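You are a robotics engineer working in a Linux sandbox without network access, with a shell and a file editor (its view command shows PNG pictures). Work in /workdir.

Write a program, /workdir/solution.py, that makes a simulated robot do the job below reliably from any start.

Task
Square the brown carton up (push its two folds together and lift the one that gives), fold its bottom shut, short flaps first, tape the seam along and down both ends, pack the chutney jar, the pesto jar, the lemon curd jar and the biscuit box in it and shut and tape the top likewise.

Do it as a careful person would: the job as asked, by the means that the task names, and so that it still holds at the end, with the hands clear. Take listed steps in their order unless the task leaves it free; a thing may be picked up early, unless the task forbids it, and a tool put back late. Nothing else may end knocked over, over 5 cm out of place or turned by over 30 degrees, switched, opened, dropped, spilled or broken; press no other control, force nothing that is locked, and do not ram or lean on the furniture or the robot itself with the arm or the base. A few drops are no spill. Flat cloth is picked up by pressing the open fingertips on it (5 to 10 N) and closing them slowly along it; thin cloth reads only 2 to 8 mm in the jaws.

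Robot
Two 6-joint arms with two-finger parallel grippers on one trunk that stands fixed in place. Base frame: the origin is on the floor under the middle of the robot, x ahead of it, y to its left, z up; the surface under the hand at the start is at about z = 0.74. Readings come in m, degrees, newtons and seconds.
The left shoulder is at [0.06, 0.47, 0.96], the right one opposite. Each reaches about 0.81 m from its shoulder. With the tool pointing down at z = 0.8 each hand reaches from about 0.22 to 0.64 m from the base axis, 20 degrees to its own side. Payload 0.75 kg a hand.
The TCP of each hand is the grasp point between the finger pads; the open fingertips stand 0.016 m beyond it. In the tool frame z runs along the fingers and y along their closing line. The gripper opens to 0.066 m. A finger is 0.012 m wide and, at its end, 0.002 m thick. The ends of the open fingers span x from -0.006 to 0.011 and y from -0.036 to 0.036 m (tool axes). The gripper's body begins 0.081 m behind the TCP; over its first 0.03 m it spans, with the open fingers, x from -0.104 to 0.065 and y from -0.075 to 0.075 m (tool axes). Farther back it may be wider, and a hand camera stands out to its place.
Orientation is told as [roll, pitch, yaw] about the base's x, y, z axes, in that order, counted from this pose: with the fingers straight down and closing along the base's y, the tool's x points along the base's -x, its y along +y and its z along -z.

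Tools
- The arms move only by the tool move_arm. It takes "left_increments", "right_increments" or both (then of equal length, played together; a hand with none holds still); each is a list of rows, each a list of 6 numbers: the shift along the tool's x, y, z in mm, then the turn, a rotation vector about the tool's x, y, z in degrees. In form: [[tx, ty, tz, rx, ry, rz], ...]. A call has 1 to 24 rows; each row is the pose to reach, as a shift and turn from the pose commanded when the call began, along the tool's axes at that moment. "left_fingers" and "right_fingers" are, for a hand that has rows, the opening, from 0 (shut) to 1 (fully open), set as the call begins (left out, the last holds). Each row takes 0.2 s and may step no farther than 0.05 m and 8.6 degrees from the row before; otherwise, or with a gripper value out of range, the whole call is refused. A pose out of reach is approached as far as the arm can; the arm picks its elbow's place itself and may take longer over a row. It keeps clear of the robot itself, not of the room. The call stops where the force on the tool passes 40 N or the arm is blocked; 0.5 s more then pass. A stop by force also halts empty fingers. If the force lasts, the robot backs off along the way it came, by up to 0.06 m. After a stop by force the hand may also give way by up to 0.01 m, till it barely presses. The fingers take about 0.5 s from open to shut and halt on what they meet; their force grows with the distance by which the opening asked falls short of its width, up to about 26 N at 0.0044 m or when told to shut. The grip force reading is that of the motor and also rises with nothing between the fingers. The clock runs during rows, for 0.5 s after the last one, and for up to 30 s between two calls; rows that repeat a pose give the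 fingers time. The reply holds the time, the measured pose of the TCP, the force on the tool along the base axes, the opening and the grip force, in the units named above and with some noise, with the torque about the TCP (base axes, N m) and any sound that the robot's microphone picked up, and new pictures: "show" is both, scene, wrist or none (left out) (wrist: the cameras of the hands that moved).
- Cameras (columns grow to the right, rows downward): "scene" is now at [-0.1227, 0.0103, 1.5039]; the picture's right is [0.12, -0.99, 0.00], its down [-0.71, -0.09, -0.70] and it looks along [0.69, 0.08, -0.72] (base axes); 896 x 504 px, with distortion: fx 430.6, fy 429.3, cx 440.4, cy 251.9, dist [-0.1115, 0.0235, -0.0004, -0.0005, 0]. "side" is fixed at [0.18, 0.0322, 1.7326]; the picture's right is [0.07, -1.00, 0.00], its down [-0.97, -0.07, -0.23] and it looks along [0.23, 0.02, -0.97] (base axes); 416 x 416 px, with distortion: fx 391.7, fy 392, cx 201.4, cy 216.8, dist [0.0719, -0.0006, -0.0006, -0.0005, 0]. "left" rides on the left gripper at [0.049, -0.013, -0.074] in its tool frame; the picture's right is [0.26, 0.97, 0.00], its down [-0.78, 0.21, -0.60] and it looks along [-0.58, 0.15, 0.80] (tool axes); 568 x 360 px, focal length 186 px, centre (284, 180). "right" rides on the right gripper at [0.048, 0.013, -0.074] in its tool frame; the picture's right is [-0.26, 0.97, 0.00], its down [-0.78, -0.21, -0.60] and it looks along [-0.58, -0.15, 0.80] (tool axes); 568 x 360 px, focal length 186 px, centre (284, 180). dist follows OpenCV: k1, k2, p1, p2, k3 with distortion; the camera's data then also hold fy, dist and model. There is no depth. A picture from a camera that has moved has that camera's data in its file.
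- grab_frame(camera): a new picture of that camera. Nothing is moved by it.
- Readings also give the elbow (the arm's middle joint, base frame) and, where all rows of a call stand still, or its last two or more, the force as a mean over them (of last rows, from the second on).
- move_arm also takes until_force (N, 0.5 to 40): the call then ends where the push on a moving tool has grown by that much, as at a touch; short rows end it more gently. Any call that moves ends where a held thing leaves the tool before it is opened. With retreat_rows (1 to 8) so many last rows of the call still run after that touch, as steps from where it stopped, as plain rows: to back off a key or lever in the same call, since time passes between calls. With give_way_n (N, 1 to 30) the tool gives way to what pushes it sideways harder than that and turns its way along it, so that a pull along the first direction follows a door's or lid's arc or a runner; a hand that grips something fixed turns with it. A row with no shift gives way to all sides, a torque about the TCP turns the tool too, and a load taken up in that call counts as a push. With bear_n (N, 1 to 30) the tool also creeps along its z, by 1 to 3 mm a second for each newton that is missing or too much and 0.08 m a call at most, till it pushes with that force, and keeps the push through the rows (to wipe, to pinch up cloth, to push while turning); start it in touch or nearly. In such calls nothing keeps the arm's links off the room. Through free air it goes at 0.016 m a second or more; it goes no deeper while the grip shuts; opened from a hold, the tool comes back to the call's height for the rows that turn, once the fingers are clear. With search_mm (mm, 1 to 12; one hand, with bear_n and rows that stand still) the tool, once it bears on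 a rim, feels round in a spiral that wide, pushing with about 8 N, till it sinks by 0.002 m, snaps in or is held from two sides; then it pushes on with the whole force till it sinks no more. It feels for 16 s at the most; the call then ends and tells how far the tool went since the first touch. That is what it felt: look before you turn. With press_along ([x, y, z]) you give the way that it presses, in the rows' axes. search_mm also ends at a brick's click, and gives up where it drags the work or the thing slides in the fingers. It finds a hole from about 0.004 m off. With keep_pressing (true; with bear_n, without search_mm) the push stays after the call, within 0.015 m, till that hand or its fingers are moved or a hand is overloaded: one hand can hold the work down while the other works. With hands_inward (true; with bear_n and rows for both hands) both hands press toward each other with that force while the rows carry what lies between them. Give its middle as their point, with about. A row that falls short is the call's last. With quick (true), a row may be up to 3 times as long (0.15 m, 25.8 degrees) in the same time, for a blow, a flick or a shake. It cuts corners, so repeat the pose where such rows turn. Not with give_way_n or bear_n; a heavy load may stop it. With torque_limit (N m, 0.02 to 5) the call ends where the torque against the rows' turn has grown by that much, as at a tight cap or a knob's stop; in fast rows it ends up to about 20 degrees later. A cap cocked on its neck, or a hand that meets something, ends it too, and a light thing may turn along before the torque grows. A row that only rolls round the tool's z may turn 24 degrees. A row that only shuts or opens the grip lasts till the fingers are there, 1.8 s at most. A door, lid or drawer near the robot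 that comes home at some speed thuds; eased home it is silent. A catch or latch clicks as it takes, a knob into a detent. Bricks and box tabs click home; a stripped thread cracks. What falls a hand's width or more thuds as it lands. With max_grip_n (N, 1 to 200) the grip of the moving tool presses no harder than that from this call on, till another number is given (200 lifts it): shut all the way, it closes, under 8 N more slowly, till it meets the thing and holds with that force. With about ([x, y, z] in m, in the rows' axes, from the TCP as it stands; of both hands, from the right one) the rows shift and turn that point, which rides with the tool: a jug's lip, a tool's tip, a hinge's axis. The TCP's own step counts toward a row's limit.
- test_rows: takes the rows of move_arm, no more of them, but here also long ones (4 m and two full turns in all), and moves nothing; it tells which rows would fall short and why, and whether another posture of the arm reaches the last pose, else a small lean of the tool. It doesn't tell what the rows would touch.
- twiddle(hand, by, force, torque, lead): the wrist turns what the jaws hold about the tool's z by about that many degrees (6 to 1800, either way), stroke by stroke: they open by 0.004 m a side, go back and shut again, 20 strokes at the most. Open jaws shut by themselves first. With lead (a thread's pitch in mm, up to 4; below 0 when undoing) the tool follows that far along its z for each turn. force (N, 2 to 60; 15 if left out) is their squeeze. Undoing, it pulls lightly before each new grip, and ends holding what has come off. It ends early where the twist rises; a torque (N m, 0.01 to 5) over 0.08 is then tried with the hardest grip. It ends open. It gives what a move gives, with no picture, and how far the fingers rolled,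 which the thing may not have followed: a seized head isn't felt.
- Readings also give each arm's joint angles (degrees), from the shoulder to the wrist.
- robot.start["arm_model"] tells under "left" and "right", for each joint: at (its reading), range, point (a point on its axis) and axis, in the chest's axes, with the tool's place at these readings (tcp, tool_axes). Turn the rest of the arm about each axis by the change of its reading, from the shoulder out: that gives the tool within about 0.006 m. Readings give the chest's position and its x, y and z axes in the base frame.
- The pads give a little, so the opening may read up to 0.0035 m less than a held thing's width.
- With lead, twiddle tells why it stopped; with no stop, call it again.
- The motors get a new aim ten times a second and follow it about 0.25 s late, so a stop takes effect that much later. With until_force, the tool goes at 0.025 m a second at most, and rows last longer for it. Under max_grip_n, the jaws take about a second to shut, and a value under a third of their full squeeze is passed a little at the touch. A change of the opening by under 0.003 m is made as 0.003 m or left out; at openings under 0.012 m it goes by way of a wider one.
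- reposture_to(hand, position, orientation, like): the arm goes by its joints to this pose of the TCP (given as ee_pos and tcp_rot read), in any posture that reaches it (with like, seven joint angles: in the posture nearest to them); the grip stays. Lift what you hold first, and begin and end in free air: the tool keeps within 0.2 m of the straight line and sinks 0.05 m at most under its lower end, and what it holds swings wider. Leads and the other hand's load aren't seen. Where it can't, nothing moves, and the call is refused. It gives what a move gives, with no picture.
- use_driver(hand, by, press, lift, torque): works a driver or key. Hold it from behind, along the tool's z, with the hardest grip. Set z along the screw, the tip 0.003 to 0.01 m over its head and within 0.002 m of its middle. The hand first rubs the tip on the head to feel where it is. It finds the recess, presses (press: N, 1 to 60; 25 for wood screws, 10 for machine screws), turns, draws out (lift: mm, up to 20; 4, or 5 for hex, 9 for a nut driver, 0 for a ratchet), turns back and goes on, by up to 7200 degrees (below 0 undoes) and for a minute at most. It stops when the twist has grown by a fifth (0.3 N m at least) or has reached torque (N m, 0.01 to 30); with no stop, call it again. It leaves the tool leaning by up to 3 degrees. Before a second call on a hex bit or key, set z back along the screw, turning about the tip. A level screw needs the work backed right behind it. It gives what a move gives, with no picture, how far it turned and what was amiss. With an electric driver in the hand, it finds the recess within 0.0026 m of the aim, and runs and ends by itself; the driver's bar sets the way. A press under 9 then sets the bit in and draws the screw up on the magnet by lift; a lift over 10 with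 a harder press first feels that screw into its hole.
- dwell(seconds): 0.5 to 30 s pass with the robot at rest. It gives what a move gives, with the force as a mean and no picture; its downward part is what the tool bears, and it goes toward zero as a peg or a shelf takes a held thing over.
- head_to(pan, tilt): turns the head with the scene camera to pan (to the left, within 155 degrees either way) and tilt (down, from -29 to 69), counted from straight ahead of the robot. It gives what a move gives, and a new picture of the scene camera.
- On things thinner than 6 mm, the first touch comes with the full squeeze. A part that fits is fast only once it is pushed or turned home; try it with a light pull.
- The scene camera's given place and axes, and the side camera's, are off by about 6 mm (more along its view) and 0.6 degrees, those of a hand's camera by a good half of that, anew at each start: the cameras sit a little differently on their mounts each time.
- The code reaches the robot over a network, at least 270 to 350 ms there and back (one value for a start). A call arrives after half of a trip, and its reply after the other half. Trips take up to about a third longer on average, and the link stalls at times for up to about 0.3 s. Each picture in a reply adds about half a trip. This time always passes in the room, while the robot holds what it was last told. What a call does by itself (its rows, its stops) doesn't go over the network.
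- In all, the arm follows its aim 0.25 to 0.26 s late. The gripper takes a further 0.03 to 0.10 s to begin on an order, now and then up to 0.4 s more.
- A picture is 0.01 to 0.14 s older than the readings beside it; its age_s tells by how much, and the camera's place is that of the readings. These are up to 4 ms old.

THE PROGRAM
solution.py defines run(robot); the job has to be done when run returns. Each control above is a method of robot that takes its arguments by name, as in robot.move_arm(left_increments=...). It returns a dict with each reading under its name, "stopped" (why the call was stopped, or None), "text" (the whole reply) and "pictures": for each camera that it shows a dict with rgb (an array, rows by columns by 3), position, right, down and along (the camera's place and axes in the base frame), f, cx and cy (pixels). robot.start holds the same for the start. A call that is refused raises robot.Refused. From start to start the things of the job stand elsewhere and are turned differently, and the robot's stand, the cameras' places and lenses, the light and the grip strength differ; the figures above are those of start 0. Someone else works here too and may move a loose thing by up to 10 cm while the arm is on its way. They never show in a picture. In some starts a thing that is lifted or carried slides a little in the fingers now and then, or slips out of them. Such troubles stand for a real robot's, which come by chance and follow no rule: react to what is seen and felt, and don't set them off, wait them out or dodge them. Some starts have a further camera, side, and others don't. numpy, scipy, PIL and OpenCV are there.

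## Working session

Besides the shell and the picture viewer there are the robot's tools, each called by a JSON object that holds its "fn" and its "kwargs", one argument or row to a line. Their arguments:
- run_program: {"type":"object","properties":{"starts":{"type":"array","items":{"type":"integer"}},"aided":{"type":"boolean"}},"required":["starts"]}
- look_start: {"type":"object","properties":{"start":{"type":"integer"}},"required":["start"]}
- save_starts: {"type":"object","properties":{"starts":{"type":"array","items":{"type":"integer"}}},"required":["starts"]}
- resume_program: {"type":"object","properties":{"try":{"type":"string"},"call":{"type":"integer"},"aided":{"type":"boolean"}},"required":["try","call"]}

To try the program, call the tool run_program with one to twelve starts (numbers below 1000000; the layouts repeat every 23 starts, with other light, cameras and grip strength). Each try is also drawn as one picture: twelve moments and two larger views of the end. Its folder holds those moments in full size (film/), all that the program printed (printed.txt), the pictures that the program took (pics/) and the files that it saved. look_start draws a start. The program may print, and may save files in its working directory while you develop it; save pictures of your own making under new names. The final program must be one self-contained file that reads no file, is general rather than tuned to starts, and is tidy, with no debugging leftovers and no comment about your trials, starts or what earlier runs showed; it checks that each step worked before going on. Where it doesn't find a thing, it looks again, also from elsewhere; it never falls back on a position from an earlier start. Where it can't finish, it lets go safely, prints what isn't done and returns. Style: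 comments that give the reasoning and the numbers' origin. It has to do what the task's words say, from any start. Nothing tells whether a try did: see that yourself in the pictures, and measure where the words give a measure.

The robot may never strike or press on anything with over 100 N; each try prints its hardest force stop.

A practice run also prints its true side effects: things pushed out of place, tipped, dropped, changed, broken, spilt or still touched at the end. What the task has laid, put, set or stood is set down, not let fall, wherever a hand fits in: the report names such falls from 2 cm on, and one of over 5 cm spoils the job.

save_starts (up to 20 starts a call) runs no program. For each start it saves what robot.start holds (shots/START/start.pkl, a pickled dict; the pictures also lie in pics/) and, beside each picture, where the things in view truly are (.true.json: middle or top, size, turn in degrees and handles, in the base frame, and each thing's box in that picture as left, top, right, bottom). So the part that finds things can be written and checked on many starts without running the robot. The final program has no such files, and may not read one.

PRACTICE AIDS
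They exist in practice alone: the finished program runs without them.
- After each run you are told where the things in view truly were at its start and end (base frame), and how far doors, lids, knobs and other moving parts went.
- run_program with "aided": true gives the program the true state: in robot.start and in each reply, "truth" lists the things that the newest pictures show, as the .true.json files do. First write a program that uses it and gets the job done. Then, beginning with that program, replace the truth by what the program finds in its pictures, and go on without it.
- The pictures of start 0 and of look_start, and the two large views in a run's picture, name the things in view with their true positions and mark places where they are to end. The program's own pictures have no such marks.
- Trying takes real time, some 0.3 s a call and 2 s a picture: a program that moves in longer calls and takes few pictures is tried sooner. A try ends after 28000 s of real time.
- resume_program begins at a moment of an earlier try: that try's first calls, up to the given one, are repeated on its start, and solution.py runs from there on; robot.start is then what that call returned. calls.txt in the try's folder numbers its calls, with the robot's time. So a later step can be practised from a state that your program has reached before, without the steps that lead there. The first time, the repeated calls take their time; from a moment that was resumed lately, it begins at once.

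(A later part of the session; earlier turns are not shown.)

```bash
cd /workdir && cat src/c_room.py src/z_run.py src/e_flaps.py
```

```text
# ----------------------------------------------------------------------------
# What must not be touched, and the state of the job.
# ----------------------------------------------------------------------------
PARKED = vec(40, -9, 96, 0, 93, 5)  # either arm's joints with the hand high on its own side
ASIDE = vec(0, -9, 96, 0, 93, 0)  # the same, out of the scene camera's way


def block(x, y, z):
    return np.array(list(itertools.product(*(np.linspace(a, b, int((b - a) / 0.025) + 2) for a, b in (x, y, z)))))


# The gripper in the tool's frame: rail, depth camera, hand camera, wrist, and the open fingers' backs.
GRIPPER = np.vstack([block((-0.023, 0.023), (-0.075, 0.075), (-0.111, -0.081)),
                     block((-0.104, -0.04), (-0.022, 0.022), (-0.13, -0.085)),
                     block((0.037, 0.065), (-0.026, 0.026), (-0.088, -0.06)),
                     block((-0.035, 0.035), (-0.035, 0.035), (-0.24, -0.111))])
FINGERS = np.array([(x * width, y * back, z) for z, width, back in ((0.014, 0.006, 0.036), (-0.01, 0.011, 0.047),
                                                                    (-0.03, 0.015, 0.056), (-0.055, 0.02, 0.065))
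                    for x in (-1, 1) for y in (-1, 1)])


def posts(points, radius, top):
    """Obstacles are upright cylinders: x, y, radius and height of the top."""
    return np.array([(*point[:2], radius, top) for point in points]).reshape(-1, 4)


def gun_posts(front, nose):
    """The lying tape gun, from its handle's front end: handle, roll, and the arm that bears the roller."""
    left = np.cross(Z, nose)
    return np.vstack([posts(np.linspace(front, front - nose * 0.125, 7), 0.015, TABLE + 0.045),
                      posts([front + nose * 0.058 + left * 0.03], 0.053, TABLE + 0.06),
                      posts(np.linspace(front, front + nose * 0.155 - left * 0.03, 7), 0.02, TABLE + 0.06)])


def midline(points, half, count):
    middle = points.mean(0)
    way = np.linalg.svd(points - middle)[2][0]
    return np.linspace(middle - way * half, middle + way * half, count)


def distance(points, obstacles):
    """From the nearest of the points to the nearest obstacle."""
    beside = np.linalg.norm(points[:, None, :2] - obstacles[:, :2], axis=2) - obstacles[:, 2]
    return np.maximum(beside, points[:, 2:] - obstacles[:, 3]).min(initial=1)


def leeway(arm, pose, obstacles, carton=None):
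    """How far (m) the hand at this pose is from trouble; below 0 it is in it.

    A degree to a joint's limit or to a nearly straight wrist counts as 3 mm.  The robot's own platform ends
    at x = 0.2 and z = 0.82, and the robot refuses to bring a wrist within 0.12 m of its shoulder's axis.
    """
    found = arm.postures(pose)
    if not found or arm.span(pose) > REACH:
        return -1.0
    wrist = pose[0] - pose[1][:, 2] * HAND - arm.shoulder
    points = pose[0] + np.vstack([GRIPPER, FINGERS]) @ pose[1].T
    margins = [room(found[0]) * 0.003, (found[0][4] - 15) * 0.003, np.hypot(*wrist[:2]) - 0.12,
               np.maximum(points[:, 0] - 0.2, points[:, 2] - 0.82).min(), distance(points, obstacles)]
    if carton:
        middles, axes, halves = carton.boards()
        margins.append((abs(np.einsum("bij,nbj->nbi", axes, points[:, None] - middles)) - halves).max(2).min())
    return min(margins)


# How far the carton's freedoms are in doubt when it is looked for, in each of its states.
FLAT = changes(0.02, 0.003, 0.3, 5)
LYING = changes(0.02, 0.001, 0.5, 6, corner=12, upper=2, lower=2)
HANGING = changes(0.012, 0.005, 3, 3, corner=12, upper=3, lower=2)
STANDING = changes(0.015, 0.001, 0.5, 6, corner=8, upper=12, lower=2)
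HELD = changes(0.008, 0.001, 0.5, 4, corner=3, upper=10, lower=1)
TAPED = changes(0.015, 0.001, 0.5, 6, corner=1, upper=2, lower=2)
WIDE = 20, 14, 10, 7, 5, 4, 3  # how many pixels off an edge is sought, round by round, after a rough guess


class Job:
    """The robot, and what it has seen."""

    def __init__(self, robot):
        self.body = Body(robot)
        self.eyes = Eyes(self.body)
        self.carton = self.edge = self.tray = self.gun = None
        self.gun_home = None  # where the tape gun lay, till it is put back
        self.aloft = ()  # the arms that hold the carton off the table
        self.carried = None  # the thing to pack that is in the left hand
        self.packed = []

    def views(self, arm, spot):
        """Pictures to seek a thing in: the scene camera's, then a hand's from above round `spot`."""
        yield self.eyes.look()
        for swing in (0, -25, 25):
            out = turn(Z, swing) @ unit(flat(spot - arm.shoulder))
            self.body.travel({arm: tips_at(flat(spot) - out * 0.14 + Z * 0.97, leaning(out, 5))}, fingers={arm: 1})
            yield self.eyes.look(arm.name)

    def seek(self, name, finder, arm, spot):
        for view in self.views(arm, spot):
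            found = finder(view)
            if found is not None:
                return found
        raise Failed(f"the {name} is nowhere to be seen")

    def survey(self):
        """Look over the table with the arms aside."""
        self.body.travel(dict.fromkeys(self.body.arms, ASIDE))
        self.edge = find_table_edge(self.eyes.look())
        self.tray = self.seek("tray", find_tray, self.body.left, vec(0.5, 0.2, 0))
        self.seek_gun()

    def seek_gun(self):
        right = self.body.right
        ahead = flat(right.shoulder) + X * 0.42
        self.gun = self.seek("tape gun", lambda view: find_gun(view, ahead, 0.35), right, ahead)

    def obstacles(self):
        """The tray, the row of things down its middle, and the tape gun."""
        return np.vstack([posts(self.tray, 0.002, TABLE + 0.013), gun_posts(*self.gun),
                          posts(midline(self.tray, 0.14, 12), 0.03, TRAY_FLOOR + JAR[1])])

    def locate(self, doubt, *hands, guess=None):
        """Find the carton near where it should be; failing that, farther off, and then with all cameras."""
        guess = guess or self.carton
        views = [self.eyes.look(camera) for camera in ("scene", *(arm.name for arm in hands))]
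        carton, shares = self.eyes.fit(guess, doubt, views)
        for more in ((), [arm for arm in self.body.arms if arm.offsets.any() and arm not in hands]):
            if shares[0] < 0.75:
                views += [self.eyes.look(arm.name) for arm in more]
                other, others = self.eyes.fit(views[0].search(guess, 110, 50), doubt, views, WIDE)
                if others[0] > shares[0]:
                    carton, shares = other, others
        if shares[0] < 0.5:
            raise Failed("the carton does not look as it should")
        self.carton = carton
        return carton

    def relocate(self, *options):
        """After a mishap: of several (guess, doubt) as to how the carton is now, take what fits the picture best."""
        view = self.eyes.look()
        carton, shares = max((self.eyes.fit(start, doubt, [view], WIDE) for guess, doubt in options
                              for start in (guess, view.search(guess, 110, 50))), key=lambda fit: fit[1][0])
        if shares[0] < 0.6:
            raise Failed("the carton does not look as it should")
        self.carton = carton
        return carton

    def free_place(self, overhang, x, y, gap):
        """The place for the standing carton nearest to (x, y) that keeps `gap` from the tray and has its
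        middle `overhang` behind the table's edge.  Where it must be farther ahead, it is farther left too, or
        the left hand would not reach it.
        """
        ahead = max(x, self.edge + overhang)
        corners = np.array([ALONG * i * 0.104 + np.cross(Z, ALONG) * j * 0.079 for i, j in ((1, 1), (1, -1), (-1, -1), (-1, 1))])
        place = vec(ahead, y + ahead - x, TABLE)
        while distance(rim(place + corners), self.obstacles()) < gap and place[1] > -0.14:
            place -= Y * 0.005
        return place


ALONG = heading(160)  # the seam's direction at which both hands reach all four flaps, and the gun the seam

# Postures that look at the flat carton and between them move every joint widely: of some hundred such
# postures, the seven that leave the least doubt in the fingertips' place (0.8 mm).
VIEWPOINTS = {
    "left": ((43, 35, 85, 78, 55, -55), (43, 48, 42, 31, 88, -96), (81, 37, 70, -63, 69, -135), (79, 29, 96, -74, 55, -92),
             (77, 41, 60, -40, 76, 23), (76, 45, 44, -21, 86, 88), (32, 53, 51, 73, 81, 111)),
    "right": ((6, 34, 70, 53, 98, 117), (72, 47, 47, -28, 105, 54), (79, 19, 110, -68, 81, 14), (84, 34, 86, -56, 89, -108),
              (79, 37, 75, -54, 102, -144), (21, 36, 55, 28, 92, -160), (18, 22, 100, 55, 65, -20))}


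def calibrate(job):
    """Use the flat carton as a target to find the joints' offsets and how the three cameras are mounted.

    As read, the fingertips are up to 15 mm and 6 degrees off; afterwards they agree with the pictures to 1 or 2 mm.
    """
    body, eyes = job.body, job.eyes
    for _ in range(3):
        job.locate(FLAT)
        views = [eyes.look()]
        for arm in body.arms:
            for q in VIEWPOINTS[arm.name]:
                body.travel({arm: vec(*q)}, fingers={arm: 1}, rest=2)
                views.append(eyes.look(arm.name))
            body.travel({arm: PARKED})
        views.append(eyes.look())
        before = dict(eyes.errors)
        carton, shares = eyes.fit(lying(job.carton.wall(LEFT)[0], job.carton.along), changes(0.02, 0.0005, 0.1, 3), views,
                                  (36, 30, 20, 12, 8, 5, 4, 3, 3), learn=True)
        if min(shares[0], shares[-1]) > 0.7 and np.median(shares) > 0.7:
            job.carton = carton
            for arm in body.arms:
                arm.offsets = eyes.errors[arm.name][6:]
                body.reposture(arm, ASIDE)
            return
        eyes.errors = before  # the carton was moved meanwhile
    raise Failed("the cameras do not agree about the carton")


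# ----------------------------------------------------------------------------
# The job.
# ----------------------------------------------------------------------------
def let_go(job):
    """Set down whatever is held, and bring the hands clear."""
    body = job.body
    left, right = body.arms
    for arm in body.arms:
        arm.take_stock()
    if job.aloft:
        arms, job.aloft = job.aloft, ()
        body.feel(dict.fromkeys(arms, -Z), 0.12, lag=0.005)
    if job.carried:
        put_back(job)
    gun = job.gun_home and holds_gun(right)
    if gun:
        side = job.carton.side
        body.move({right: [right.shifted(Z * 0.05 + side * 0.05), right.shifted(Z * 0.09 + side * 0.18)]}, step=0.012)
    else:
        right.nose, right.load = Z * TIP, (0.0, Z)
    free = [left] if gun else body.arms
    body.move({}, fingers={arm: 0.5 if holds_card(arm) else min(arm.gap / 0.066, 1) for arm in free}, rest=3)
    low = [arm for arm in free if arm.tips[2] < 1.0]
    if low:
        body.move({arm: [backed(arm.goal, 0.03), (flat(backed(arm.goal, 0.05)[0]) + Z * 1.02, arm.goal[1])] for arm in low},
                  step=0.015)
    for arm in free:
        body.travel({arm: PARKED})
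    if gun:
        return_gun(job)


def look_again(job, stage):
    """Find out what a mishap has made of the carton."""
    carton = job.carton
    if stage is square_up:
        upright = standing(carton.centre, unit(flat(carton.along)))
        job.relocate(*((lying(*flat_frame(carton), corner), LYING) for corner in (2, 28)),
                     *((upright.but(corner=corner), STANDING) for corner in (30, 60, 85)))
    elif stage is turn_over:
        job.relocate((carton, TAPED), (standing(carton.centre, carton.along, shut=True), STANDING))
    elif stage is not get_ready:
        sprung = np.minimum(carton.upper, 50), (50, 50, 0, 0), (80, 80, 40, 0), (80, 80, 45, 45), 90, -22
        job.relocate(*((carton.but(upper=upper), STANDING) for upper in (carton.upper, *sprung)))


STAGES = ((get_ready, "finding the things"), (square_up, "squaring the carton up"),
          (seal, "shutting and taping the bottom"), (turn_over, "turning the carton upright"),
          (spread_flaps, "spreading the top flaps"), (pack, "packing"), (seal, "shutting and taping the top"))
TRIES = 4


def see_through(job, stage, name):
    """Do a stage, beginning it anew after a mishap.  Tells whether it is done."""
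    mishaps = Failed, job.body.robot.Refused
    for attempt in range(TRIES):
        try:
            if attempt:
                look_again(job, stage)
            stage(job)
            return True
        except mishaps as mishap:
            print(f"While {name}: {mishap}.")
        for _ in range(TRIES):
            with contextlib.suppress(*mishaps):
                let_go(job)
                break
    return False


def run(robot):
    job = Job(robot)
    for index, (stage, name) in enumerate(STAGES):
        if not see_through(job, stage, name):
            print("Not done: " + ", ".join(name for _, name in STAGES[index:]) + ".")
            return
    print("The carton is packed, shut and taped.")


# ----------------------------------------------------------------------------
# Folding the upper flaps.  They spring back to half their angle, and the empty carton slides at 0.5 N, so a
# hand always holds what is folded and takes up the other one's push.
# ----------------------------------------------------------------------------
def squared(carton):
    """The standing carton, exactly level and square."""
    along = unit(flat(carton.along))
    return carton.but(axes=np.column_stack([along, np.cross(Z, along), Z]), corner=90.0)


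def on_flap(carton, side, angle, radius, clear=0.0):
    """The point `clear` off the outer face of a flap that is bent by `angle`, `radius` from its crease."""
    crease, outward = carton.crease(side)
    return crease + turn(np.cross(outward, Z), angle) @ (Z * radius + outward * clear)


def against(carton, side, angle):
    """The direction that folds this flap further."""
    return on_flap(carton, side, angle, 0, -1) - carton.crease(side)[0]


def nip(carton, side, angle, back, tilt, offset):
    """The hand that pinches a flap, leaning by `tilt` in its plane toward `back`, where its camera is."""
    flap = on_flap(carton, side, angle, 1) - carton.crease(side)[0]
    s, c = np.sin(np.radians(tilt)), np.cos(np.radians(tilt))
    return tips_at(on_flap(carton, side, angle, 0.034) + back * offset, tool_axes(-flap * c - back * s, back * c - flap * s))


def backed(pose, by):
    return pose[0] - pose[1][:, 2] * by, pose[1]


def check_unmoved(job, doubt):
    """With the hands poised over it, see that nobody has moved the carton while they were on their way."""
    before = job.carton
    if np.linalg.norm(job.locate(doubt).crease(NEAR)[0] - before.crease(NEAR)[0]) > 0.008:
        raise Failed("the carton has been moved")


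def take_flaps(job, holds):
    """Pinch flaps with {arm: function that gives its pose on a carton}.  Returns the carton as last seen."""
    body = job.body
    for _ in range(3):
        for arm, hold in holds.items():
            body.travel({arm: backed(hold(job.carton), 0.07)}, fingers={arm: 0.8})
        carton = job.locate(STANDING)
        body.place({arm: backed(hold(carton), 0.05) for arm, hold in holds.items()})
        body.move({arm: hold(carton) for arm, hold in holds.items()}, step=0.015)
        body.grip(dict.fromkeys(holds, 0))
        if all(map(holds_card, holds)):
            return carton
        leave_flaps(body, *holds)
    raise Failed("the hands do not get hold of the flaps")


def leave_flaps(body, *arms):
    body.grip(dict.fromkeys(arms, 0.7))
    body.move({arm: backed(arm.goal, 0.06) for arm in arms})


def loosen_short_flaps(job):
    """Bend each stiff short flap in a pinch: a push would shear the open tube."""
    body, right = job.body, job.body.right
    for side in (FAR, NEAR):
        def hold(carton, angle=None):
            back = np.cross(Z, carton.wall(NEAR)[1])
            return nip(carton, side, carton.upper[side] if angle is None else angle, back, 15, -0.015)

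        if job.carton.upper[side] < 10:
            carton = take_flaps(job, {right: hold})
            body.move({right: [hold(carton, angle) for angle in (10, 20, 31, 42, 33, 25)]}, step=0.01, swing=4)
            leave_flaps(body, right)
            job.carton.upper[side] = 18
    job.locate(STANDING)


def on_short_flaps(body, carton, angle, reach):
    """Each hand's pose and its way to push: the left one's shut tips, which lead, on the near flap, and one of
    the right one's open fingers on the far flap, in the end `reach` from its crease.
    """
    lead = np.clip(1.2 * angle, angle, 92)
    near = on_flap(carton, NEAR, lead, np.interp(lead, (-42, -15, 30), (0.07, 0.06, 0.05)), 0.005)
    far = on_flap(carton, FAR, angle, np.interp(angle, (-42, -15, 45, 60), (0.066, 0.058, 0.058, reach)))
    poses = {body.left: tips_at(near, leaning(-carton.along, np.interp(lead, (-25, 30, 60, 90), (65, 40, 40, 50)))),
             body.right: tips_at(far + carton.axes @ vec(0.0345, 0.018, 0.002), tool_axes(-Z, carton.side))}
    return poses, {body.left: against(carton, NEAR, lead), body.right: against(carton, FAR, angle)}


def push_short_flaps(body, carton, angle, reach):
    """Push both short flaps from `angle` till they lie level.

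    In a tube that is not quite square their corners wedge against the long flaps.  That would square the
    tube, did the push not pin it to the table: so wherever the push passes some 15 N, the hands let up.
    """
    for _ in range(20):
        poses, ways = on_short_flaps(body, carton, angle, reach)
        body.move(poses, push={arm: way * 4 for arm, way in ways.items()}, step=0.01)
        if any(arm.lag @ way > 0.013 for arm, way in ways.items()):
            body.move({arm: (arm.pose[0] - way * 0.002, arm.goal[1]) for arm, way in ways.items()},
                      push=dict.fromkeys(ways, 0 * Z), step=0.015)
            angle = min(angle + 3, 88)
        elif angle < 88:
            angle = min(angle + (18 if angle < 30 else 10), 88)
        else:
            return
    raise Failed("the short flaps jam")


def fold_short_flaps(job):
    """Push the short flaps in against each other, which squares the tube, and leave the right hand holding both.

    Their edges end up 50 mm apart, and its open fingers span 70: it has to be within 5 mm of the middle.
    """
    body = job.body
    left, right = body.arms
    carton, reach = squared(job.locate(STANDING)), 0.066
    angle = min(*carton.upper[:2], 45) - 14
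    poses = on_short_flaps(body, carton, angle, reach)[0]
    for arm in (right, left):
        body.travel({arm: (poses[arm][0] + Z * 0.05, poses[arm][1])}, fingers={arm: arm is right})
    check_unmoved(job, STANDING)
    for tolerance in (0.004, 0.004, 0.005, 0.006):
        body.place(on_short_flaps(body, carton, angle, reach)[0], step=0.015)
        push_short_flaps(body, carton, angle + 18, reach)
        carton = squared(job.locate(HELD, guess=carton.but(upper=(100, 90, *carton.upper[2:]))))
        miss = (carton.mouth - right.tips) @ carton.along
        if abs(miss) < tolerance:
            break
        # From 65 degrees on the finger does not slide on its flap but drags the carton, so it has to let go.
        angle, reach = 40, np.clip(reach + miss / 2, 0.06, 0.07)
        stages = [on_short_flaps(body, carton, stage, reach)[0] for stage in (72, 56, angle)]
        body.move({arm: [poses[arm] for poses in stages] for arm in body.arms}, push=dict.fromkeys(body.arms, 0 * Z), step=0.012)
        carton = squared(job.locate(HELD, guess=carton.but(upper=(52, 48, *carton.upper[2:]))))
    else:
        raise Failed("the right hand does not come to rest between the short flaps")
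    a = carton.along
    body.move({left: [left.shifted(Z * 0.03 + a * 0.02), left.shifted(Z * 0.11 + a * 0.08)]}, push={left: 0 * Z})
    body.move({right: right.shifted(-Z * 0.003)}, push={right: -Z * 5})
    body.move({left: left.shifted(Y * 0.12 + Z * 0.04)})
    body.travel({left: PARKED})
    job.carton.upper[:2] = 90


def push_flap(job, arm, side, hand, stages):
    """Fold a long flap through stages of angle and force.  The fingertips' lag tells when it jams."""
    for angle, force in stages:
        way = against(job.carton, side, angle)
        job.body.move({arm: hand(angle)}, push={arm: way * force}, step=0.01)
        if arm.lag @ way > 0.022:
            raise Failed("a long flap jams")
    job.carton.upper[side] = min(angle, 90)


def check_shut(job, arm):
    """Fingertips that press on shut flaps are 7 mm over the short flaps' creases, and up to 8 more as they lean."""
    if not 0 < arm.tips[2] - job.carton.mouth[2] < 0.019:
        raise Failed("a long flap does not lie flat")


def fold_left_flap(job):
    """Half shut, the left flap keeps the short ones down, and the right hand can leave from under it.

    That has to wait till the flap is at 57 degrees: on a steeper one the push would slide the carton away.
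    """
    body = job.body
    left, right = body.arms
    carton = squared(job.locate(HELD))
    a, s = carton.along, carton.side

    def hand(angle):
        lean = np.clip(142 - angle, 50, 78)  # low, to pass under the right hand
        return tips_at(on_flap(carton, LEFT, angle, np.interp(angle, (-48, -20), (0.07, 0.063)), 0.004),
                       tool_axes(leaning(s, lean)[:, 2], a))

    first = min(carton.upper[LEFT], -8) - 22
    point, axes = hand(first)
    body.travel({left: (point + Z * 0.05 - s * 0.03, axes)}, fingers={left: 0})
    body.place({left: hand(first)})
    push_flap(job, left, LEFT, hand, ((-20, 3), (-5, 3), (5, 3), (15, 3), (25, 3), (35, 3), (45, 4), (55, 4), (64, 4)))
    if (job.locate(HELD).centre - carton.centre) @ s > 0.008:
        raise Failed("the left flap jams, and the carton slides")
    body.move({right: right.shifted(Z * 0.1 + s * 0.02)}, push={right: 0 * Z})
    push_flap(job, left, LEFT, hand, ((75, 4), (90, 4), (97, 6)))  # from 10 N on, shut fingertips pierce the card
    check_shut(job, left)


def fold_right_flap(job):
    body, right = job.body, job.body.right
    body.move({right: right.shifted(job.carton.side * 0.08 + Z * 0.02)}, fingers={right: 0})
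    carton = squared(job.locate(HELD))
    a, s = carton.along, carton.side

    def hand(angle):
        axes = turn(s, -12) @ turn(a, -np.interp(angle, (-45, -15, 12), (55, 48, 30))) @ tool_axes(-Z, a)
        return tips_at(on_flap(carton, RIGHT, angle, np.interp(angle, (-45, -15), (0.07, 0.06)), 0.004) - a * 0.03, axes)

    first = min(carton.upper[RIGHT], 0) - 16
    point, axes = hand(first)
    body.travel({right: (point + Z * 0.05, axes)})
    body.place({right: hand(first)}, step=0.015)
    # A crease that has never been bent takes 7 N at about 16 degrees.
    stages = (-15, 3), (3, 4), (12, 7), (20, 7), (30, 5), (45, 4), (60, 4), (75, 4), (90, 4), (94, 6)
    push_flap(job, right, RIGHT, hand, [stage for stage in stages if stage[0] > first + 5])
    check_shut(job, right)


def is_shut(carton):
    """Left alone, long flaps that no tape holds spring up to 55 degrees at the most."""
    return carton.upper[2:].min() > 75


def hold_seam(job):
    """The left hand lets its flap spring up and comes down on it again, open, astride the seam's near end."""
    body = job.body
    left, right = body.arms
    carton = squared(job.locate(HELD))
    a, s = carton.along, carton.side

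    def hand(angle, radius, roll=12):
        axes = turn(a, roll) @ leaning(-a, 35)  # rolled, so that the left finger comes down first
        return tips_at(on_flap(carton, LEFT, angle, radius, 0.005) + a * 0.062 + axes[:, 1] * np.sign(axes[:, 1] @ s) * 0.034, axes)

    if left.push.any():
        body.move({left: [left.shifted(Z * 0.03 - s * 0.005), left.shifted(Z * 0.07 - s * 0.04)]}, push={left: 0 * Z}, step=0.012)
        body.move({left: left.shifted(Z * 0.03 + a * 0.04)}, fingers={left: 1})
    point, axes = hand(25, 0.055)
    body.travel({left: (point + Z * 0.03, axes)}, fingers={left: 1})
    body.place({left: hand(28, 0.055)}, step=0.015)
    body.move({left: [hand(50, 0.052), hand(70, 0.048), hand(88, 0.044)]}, push={left: -Z * 3}, step=0.01)
    body.move({left: hand(96, 0.042, 0)}, push={left: -Z * 9}, step=0.01)
    if right.push.any():
        body.move({right: right.shifted(Z * 0.1 + s * 0.05)}, push={right: 0 * Z})
        body.move({right: right.shifted(Z * 0.05 + s * 0.05)}, fingers={right: 1})
    check_shut(job, left)
    if not is_shut(job.locate(HELD, guess=job.carton.but(upper=90))):
        raise Failed("the long flaps do not lie flat")


def fold_flaps(job):
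    """Shut the upper end.  Long flaps that have been folded before keep the short ones down by themselves."""
    if job.carton.upper[2:].max() < 30:
        if job.carton.lower.min() < 45:
            loosen_short_flaps(job)
        fold_short_flaps(job)
    if not is_shut(job.carton):
        fold_left_flap(job)
        fold_right_flap(job)
    hold_seam(job)
```

```bash
cd /workdir && cat dev/x.py dev/w.py dev/hooks.py TT TR L mk.sh; cat dev/u1.py
```

```text
WATCH=()
def marked(name):
    f=globals()[name]
    def g(job,*a):
        job.mark(name+"'"*sum(t.rstrip("'")==name for t in job.hist)); return f(job,*a)
    g.__name__=name; globals()[name]=g; return f,g
_m=dict(marked(n) for n in 'get_ready square_up lift_tube fold_flaps fold_short_flaps fold_left_flap take_gun lay_tape check_tape turn_over spread_flaps pack let_go'.split())
STAGES=tuple((_m.get(s,s),n) for s,n in STAGES)
def print(*a):
    e=sys.exc_info()[1]
    log('**',JOB.body.n,*a,*(['%s:%d'%(f.name,f.lineno) for f in traceback.extract_tb(e.__traceback__)[1:] if f.name!='g'] if e else [])); builtins.print(*a)
def run(robot,resume=None):
    """resume=(run, mark, index of the stage, steps to finish that stage with)"""
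    global JOB; JOB=job=Job(robot); first=0
    try:
        if resume:
            job.restore(*resume[:2]); first=resume[2]
            if len(resume)>3:
                try:
                    for s in resume[3]: s(job)
                    first+=1
                except Failed as e: print(e); let_go(job); look_again(job,STAGES[first][0])
        for stage,name in STAGES[first:LAST]:
            if not see_through(job,stage,name): print('NOT DONE',name); break
        else: print('ALL DONE')
    except Exception as e: print('CRASH',repr(e))
    job.mark('end'); job.peek('end')
    if QUIET: job.body.call('head_to',pan=150,tilt=-25)
LAST=None; QUIET=True
WATCH=('lay_tape',)

# ======================= development hooks =======================
import builtins,pickle,os,glob,sys,traceback,time as _time
np.set_printoptions(precision=4, suppress=True, linewidth=200)
_log=open('log.txt','a') if os.path.exists('.link') else None
def log(*a):
    builtins.print(*a,file=_log,flush=True) if _log else builtins.print(*a)
A=vec
def ii(v,k=1): return '('+' '.join('%.0f'%(x*k) for x in v)+')'
def true_carton(T,top=False):
    g=lambda n:T.get('brown carton '+n)
    c=T['brown carton']; new=c.get('at',0)
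    fresh=lambda n:g(n) is not None and g(n).get('at',0)>=new-3
    w=[n for n in('left wall','back wall','right wall') if fresh(n)] or ['left wall']
    up=unit(A(*g(w[0])['axis'])); corner=g(w[0])['now']; corner=180-corner if w[0]=='back wall' else corner
    for n,sg in(('back bottom',1),('front top',1),('back top',-1),('front bottom',-1)):
        if fresh(n+' flap'): a=A(*g(n+' flap')['axis'])*sg; break
    else: a=heading(c['yaw'])
    a=unit(a-(a@up)*up); ax=np.column_stack([a,np.cross(up,a),up])
    ang=lambda e:[(g(n+' '+e+' flap') or {}).get('now',0) for n in('right','left','back','front')]
    C=Carton(np.zeros(3),ax,corner,ang('bottom'),ang('top')); C.centre=A(*c['centre'])-C.wall(LEFT)[0]
    if top or (top is None and up[2]<-.5):
        C=Carton(C.centre,ax*(-1,1,-1),180-corner,C.lower[[1,0,2,3]],C.upper[[1,0,2,3]])
    return C
def cstr(C): return '%s yaw %.0f tilt %.0f c%.0f u%s'%(ii(C.centre,1000),bearing(C.along),np.degrees(np.arccos(min(1,abs(C.up[2])))),C.corner,ii(C.upper))+(' l'+ii(C.lower) if np.abs(C.lower).max()>4 and np.abs(C.lower-90).max()>4 else '')
_Body=Body
class Body(_Body):
    def __init__(s,robot):
        _Body.__init__(s,robot); s.n=0; s.T={}; s.time=0; s.note(robot.start)
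    def note(s,r):
        for t in r.get('truth') or []: s.T[t['name']]=dict(t,at=s.n)
        s.time=r.get('time_s',s.time)
        if r.get('stopped'): log('STOPPED',s.n,r['stopped'][:110],where())
        ex=[l for l in r['text'].split('\n') if l and not l.startswith(('left_','right_','chest','head pan','time_s','taken','left joints allow','right joints allow','stops so far','stopped in'))]
        if ex: log('  [%d]'%s.n,' | '.join(ex)[:200])
    def call(s,name,**k):
        r=_Body.call(s,name,**k); s.n+=1; s.note(r)
        if name=='move_arm': _trace.write('%d %s %s\n'%(s.n,where(),' '.join('%s%s lag%s F%s g%.1f q5 %.0f'%(a.name[0],ii(a.pose[0]+a.pose[1]@a.nose,1000),ii(a.lag,1000),ii(a.force),a.gap*1000,a.joints[4]) for a in s.arms if a.name+'_increments' in k))); _trace.flush()
        if name=='move_arm' and s.T and where().split(':')[0] in WATCH:
            w=where(); s.call('grab_frame',camera='scene'); o='      T '+cstr(true_carton(s.T,None)).replace('tilt 0 ','').split(' l(')[0] if 'brown carton' in s.T else ''
            if s.right.nose[0]>.05: o+=gun_truth(s)
            _trace.write(o+'\n')
        return r
WATCH=()
def gun_truth(b):
    t=b.T.get('red tape gun'); R=b.right
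    if not t or t['at']<b.n-1 or not t.get('handles'): return ' gun?'
    c=A(*t['centre']); h=A(*t['handles'][0]); Gm=R.pose[1]@GUN_AXES
    d0=Gm@unit(A(.093,.018,0)); d=unit(c-h); ax=np.cross(d0,d); Gt=turn(ax,np.degrees(np.arcsin(np.linalg.norm(ax))))@Gm
    r=c+Gt@A(.141,-.0505,0); C=true_carton(b.T,None); F=squared(C).axes; top=C.centre+Z*(HEIGHT/2+BOARD/2)
    r0=R.pose[0]+R.pose[1]@ROLLER; rg=R.goal[0]+R.goal[1]@ROLLER; phi=lambda G:np.degrees(np.arctan2(-G[2,0],-G[:,0]@F[:,0]))
    if not hasattr(b,'shift'): b.shift=b.job.carton.centre-C.centre
    r0=r0-b.shift; rg=rg-b.shift; dt=R.pose[1].T@d
    return ' | roller%s read%s goal%s phi %.0f %.0f %.0f tool%s seat %.1f %.1f'%(ii((r-top)@F,1000),ii((r0-top)@F,1000),ii((rg-top)@F,1000),phi(Gt),phi(Gm),phi(R.goal[1]@GUN_AXES),ii((r-r0)@R.pose[1]@GUN_AXES,1000),np.degrees(np.arctan2(dt[2],dt[0])),np.degrees(np.arcsin(dt[1])))
_trace=open('trace.txt' if _log else os.devnull,'a')
def where():
    f=sys._getframe(2)
    while f and f.f_code.co_name in('call','send','move','place','settle','grip','travel','feel','note','locate','look','fit','reposture','peek','roll','bend','push_short_flaps','push_flap'): f=f.f_back
    return '%s:%d'%(f.f_code.co_name,f.f_lineno) if f else ''
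_Eyes=Eyes
class Eyes(_Eyes):
    def look(s,camera='scene'):
        v=_Eyes.look(s,camera); v.n=s.body.n; return v
    def fit(s,carton,doubt,views,*a,**k):
        before=pickle.dumps((carton.__dict__,doubt,[(v.n,v.camera,v.joints) for v in views],s.errors,a,k))
        r=_Eyes.fit(s,carton,doubt,views,*a,**k); s.shares=r[1]; s.fits=getattr(s,'fits',0)+1
        with open('fits.pkl' if _log else os.devnull,'ab') as f: pickle.dump((s.body.n,before,s.body.T),f)
        return r
_Job=Job
class Job(_Job):
    def __init__(s,robot):
        _Job.__init__(s,robot); s.hist={}; s.body.job=s
    def locate(s,*a,**k):
        s.eyes.fits=0
        try: C=_Job.locate(s,*a,**k)
        except Failed: s.compare(None); raise
        s.body.__dict__.pop('shift',0); s.compare(C); return C
    def compare(s,C):
        b=s.body; o='#%d %s sh%s%s'%(b.n,where(),ii(s.eyes.shares,100),' x%d'%s.eyes.fits if s.eyes.fits>1 else '')
        if 'brown carton' in b.T:
            t=true_carton(b.T,None); o+=' T '+cstr(t)
            if C: o+=' | d%s r%s c%.0f u%s'%(ii(C.centre-t.centre,1000),ii(rotvec(C.axes@t.axes.T)),C.corner-t.corner,ii(C.upper-t.upper))
        elif C: o+=' E '+cstr(C)
        log(o)
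    def peek(s,tag=''):
        """the truth alone"""
        b=s.body
        if b.T: b.call('grab_frame',camera='scene')
        if 'brown carton' in b.T: log('#%d %s %s T %s'%(b.n,where(),tag,cstr(true_carton(b.T,None))))
    def mark(s,tag):
        b=s.body; own={k:(v.__dict__ if isinstance(v,_Carton) else [t.__dict__ for t in v] if k=='packed' else v) for k,v in s.__dict__.items() if k not in('body','eyes','hist')}
        s.hist[tag]=pickle.dumps(dict(n=b.n,T=b.T,own=own,errors=s.eyes.errors,left=b.left.__dict__,right=b.right.__dict__))
        if _log: pickle.dump(s.hist,open('hist.pkl','wb'))
        log('== %s call %d t %.0f'%(tag,b.n,b.time))
    def restore(s,run,tag):
        b=s.body; s.hist=pickle.load(open(glob.glob('/workdir/runs/%s/hist.pkl'%run)[0],'rb')); st=pickle.loads(s.hist[tag])
        b.n=st['n']; b.T=st['T']; s.eyes.errors=st['errors']; s.__dict__.update(st['own'])
        if s.carton: s.carton=Carton(*[s.carton[k] for k in('centre','axes','corner','upper','lower')])
        s.packed=[Thing(t['top'],t['way']) for t in s.packed]
        for a in b.arms: a.__dict__.update(st[a.name])
_Carton=Carton
def dev(robot,steps,resume=None):
    """resume=(run, name of the step to begin with)"""
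    job=Job(robot); names=[s.__name__ for s in steps]; names=[n+"'"*names[:i].count(n) for i,n in enumerate(names)]
    if resume: job.restore(*resume)
    try:
        for name,step in list(zip(names,steps))[names.index(resume[1]) if resume else 0:]:
            job.mark(name); step(job)
        job.mark('end'); job.peek('end')
    except Exception as e:
        log('FAILED',job.body.n,repr(e),*['%s:%d'%(f.name,f.lineno) for f in traceback.extract_tb(e.__traceback__)[1:]]); job.peek('failed')
    job.body.call('head_to',pan=150,tilt=-25)
    return job

_take_gun=take_gun
def take_gun(job):
    global GUN_AXES,ROLLER
    GUN_AXES,ROLLER=seated(SEAT); _take_gun(job); b=job.body
    if b.T:
        b.call('grab_frame',camera='right'); b.call('grab_frame',camera='scene'); log('#%d gun'%(b.n-1),gun_truth(b)[-40:],'gap %.1f'%(b.right.gap*1000))
GUN_AXES,ROLLER=seated(SEAT)
_find_seat=find_seat
def find_seat(job,carton):
    b=job.body; g=''
    try: r=_find_seat(job,carton)
    except Failed: log('#%d seat?'%b.n,gun_truth(b) if b.T else ''); raise
    log('#%d seat %.1f dz %.0f'%(b.n,r,(SEAT-r)*3.5),gun_truth(b)[-40:] if b.T else '')
    global GUN_AXES,ROLLER
    GUN_AXES,ROLLER=seated(r); return r
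def taped(view,start,along,across,length,f=taped):
    c=view.strip(start,along,across,length); c=c.reshape(-1,20,141,3)[:,6:14].mean(1); a=abs(np.arange(141)-70)
    log('  tape #%d'%view.n,ii(np.linalg.norm(c[:,(a>=8)&(a<=18)].mean(1)-c[:,(a>=30)&(a<=42)].mean(1),axis=1),100)); return f(view,start,along,across,length)
#!/bin/bash
# TT run from to : compact tape trace with sounds
python3 - "$@" <<'P'
import sys,re
run,a,b=sys.argv[1],int(sys.argv[2]),int(sys.argv[3])
heard={int(m[1]):m[2] for m in re.finditer(r'\[(\d+)\] heard: ([^\n]*)',open('/workdir/runs/%s/log.txt'%run).read())}
L=open('/workdir/runs/%s/trace.txt'%run).read().split('\n')
for i,l in enumerate(L):
    if not l or l[0]==' ': continue
    n=int(l.split()[0])
    if not a<=n<=b or ' r(' not in l: continue
    t=L[i+1] if L[i+1].startswith(' ') else ''
    m=re.search(r'T \((\d+ -?\d+) \d+\) yaw (-?\d+).*roller(\(.*?\)) read(\(.*?\)) goal(\(.*?\)) phi (\S+)',t)
    r=l[l.index(' r('):]
    print(n,l.split()[1].split(':')[1][-2:],re.search(r'F\(.*?\) g[\d.]+',r)[0],'lz',re.search(r'lag\(\S+ \S+ (\S+)\)',r)[1],'C %s %s T%s R%s G%s p%s'%m.groups() if m else r[:20],heard.get(n,'').replace('rip','r').replace(', ',''))
P
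#!/bin/bash
# TR run from to : trace lines joined with their truth
awk -v a=$2 -v b=$3 '/^[0-9]/{on=($1>=a&&$1<=b); if(on) printf "\n%s",$0; next} on{sub(/^ +/," "); printf "%s",$0} END{print ""}' /workdir/runs/$1/trace.txt | sed -E "s/ q5 [-0-9]+//g; s/ g(0\.[0-9]|6[56]\.[0-9])//g; ${SED:-}" | cut -c1-${W:-230}
#!/bin/bash
# L [run-prefix] [grep pattern]
r=${1:-$(ls /workdir/runs | sort | tail -1 | cut -c1-3)}
for d in /workdir/runs/$r*/; do echo "---- $(basename $d)"; grep -E -- "${2:-.}" $d/log.txt | tail -${N:-200} | cut -c1-${W:-190}; done; date +%H:%M
#!/bin/bash
cd /workdir; cat src/*.py dev/hooks.py "$@" > solution.py; python3 -m py_compile solution.py
WATCH=('fwall',)
def roller_at(carton, seat, along, height, slope, roll=0.0, yaw=0.0):
    a, s = carton.along, carton.side
    gun, roller = seated(seat)
    nose = -turn(s, -slope) @ a
    axes = turn(Z,yaw) @ turn(a, roll) @ np.column_stack([nose, np.cross(s, nose), s]) @ gun.T
    return carton.lid + a * along + Z * height - axes @ roller, axes
def fwall(job):
    body = job.body
    left, right = body.arms
    carton = squared(job.locate(HELD))
    a, s = carton.along, carton.side
    seat = find_seat(job, carton)
    right.nose = seated(seat)[1]
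    def roll(*stages, push=None, step=0.005, **options):
        body.move({right: [roller_at(carton, seat, *stage) for stage in stages]}, step=step, swing=3,
                  push=None if push is None else {right: push}, **options)
    W=122,-14,-4
    for along in (-0.145, -0.132):
        body.place({right: roller_at(carton, seat, along, -0.043, *W)})
    for h,fs in ((-.043,(4,6,8,10)),(-.026,(4,6,8,10)),(-.006,(4,6,8,10))):
        for f in fs:
            roll((-0.128, h, *W), push=a * 0,step=.01)
            body.heard.clear()
            roll((-0.112, h, *W), push=a * f,step=.03)
            if body.heard: break
    roll((-0.125,-0.006,*W),push=a*0)
    roll((-0.118,0.02,*W))
    roll((-0.092,0.022,98,0,0))
    roll((-0.09, 0.008, 95), push=-Z * 4)
    for al in (-.07,-.05): roll((al, 0.008, 95))
def run(robot):
    global JOB; JOB=job=Job(robot); job.restore('103_start5','lay_tape'); fwall(job); job.body.call('head_to',pan=150,tilt=-25)
```

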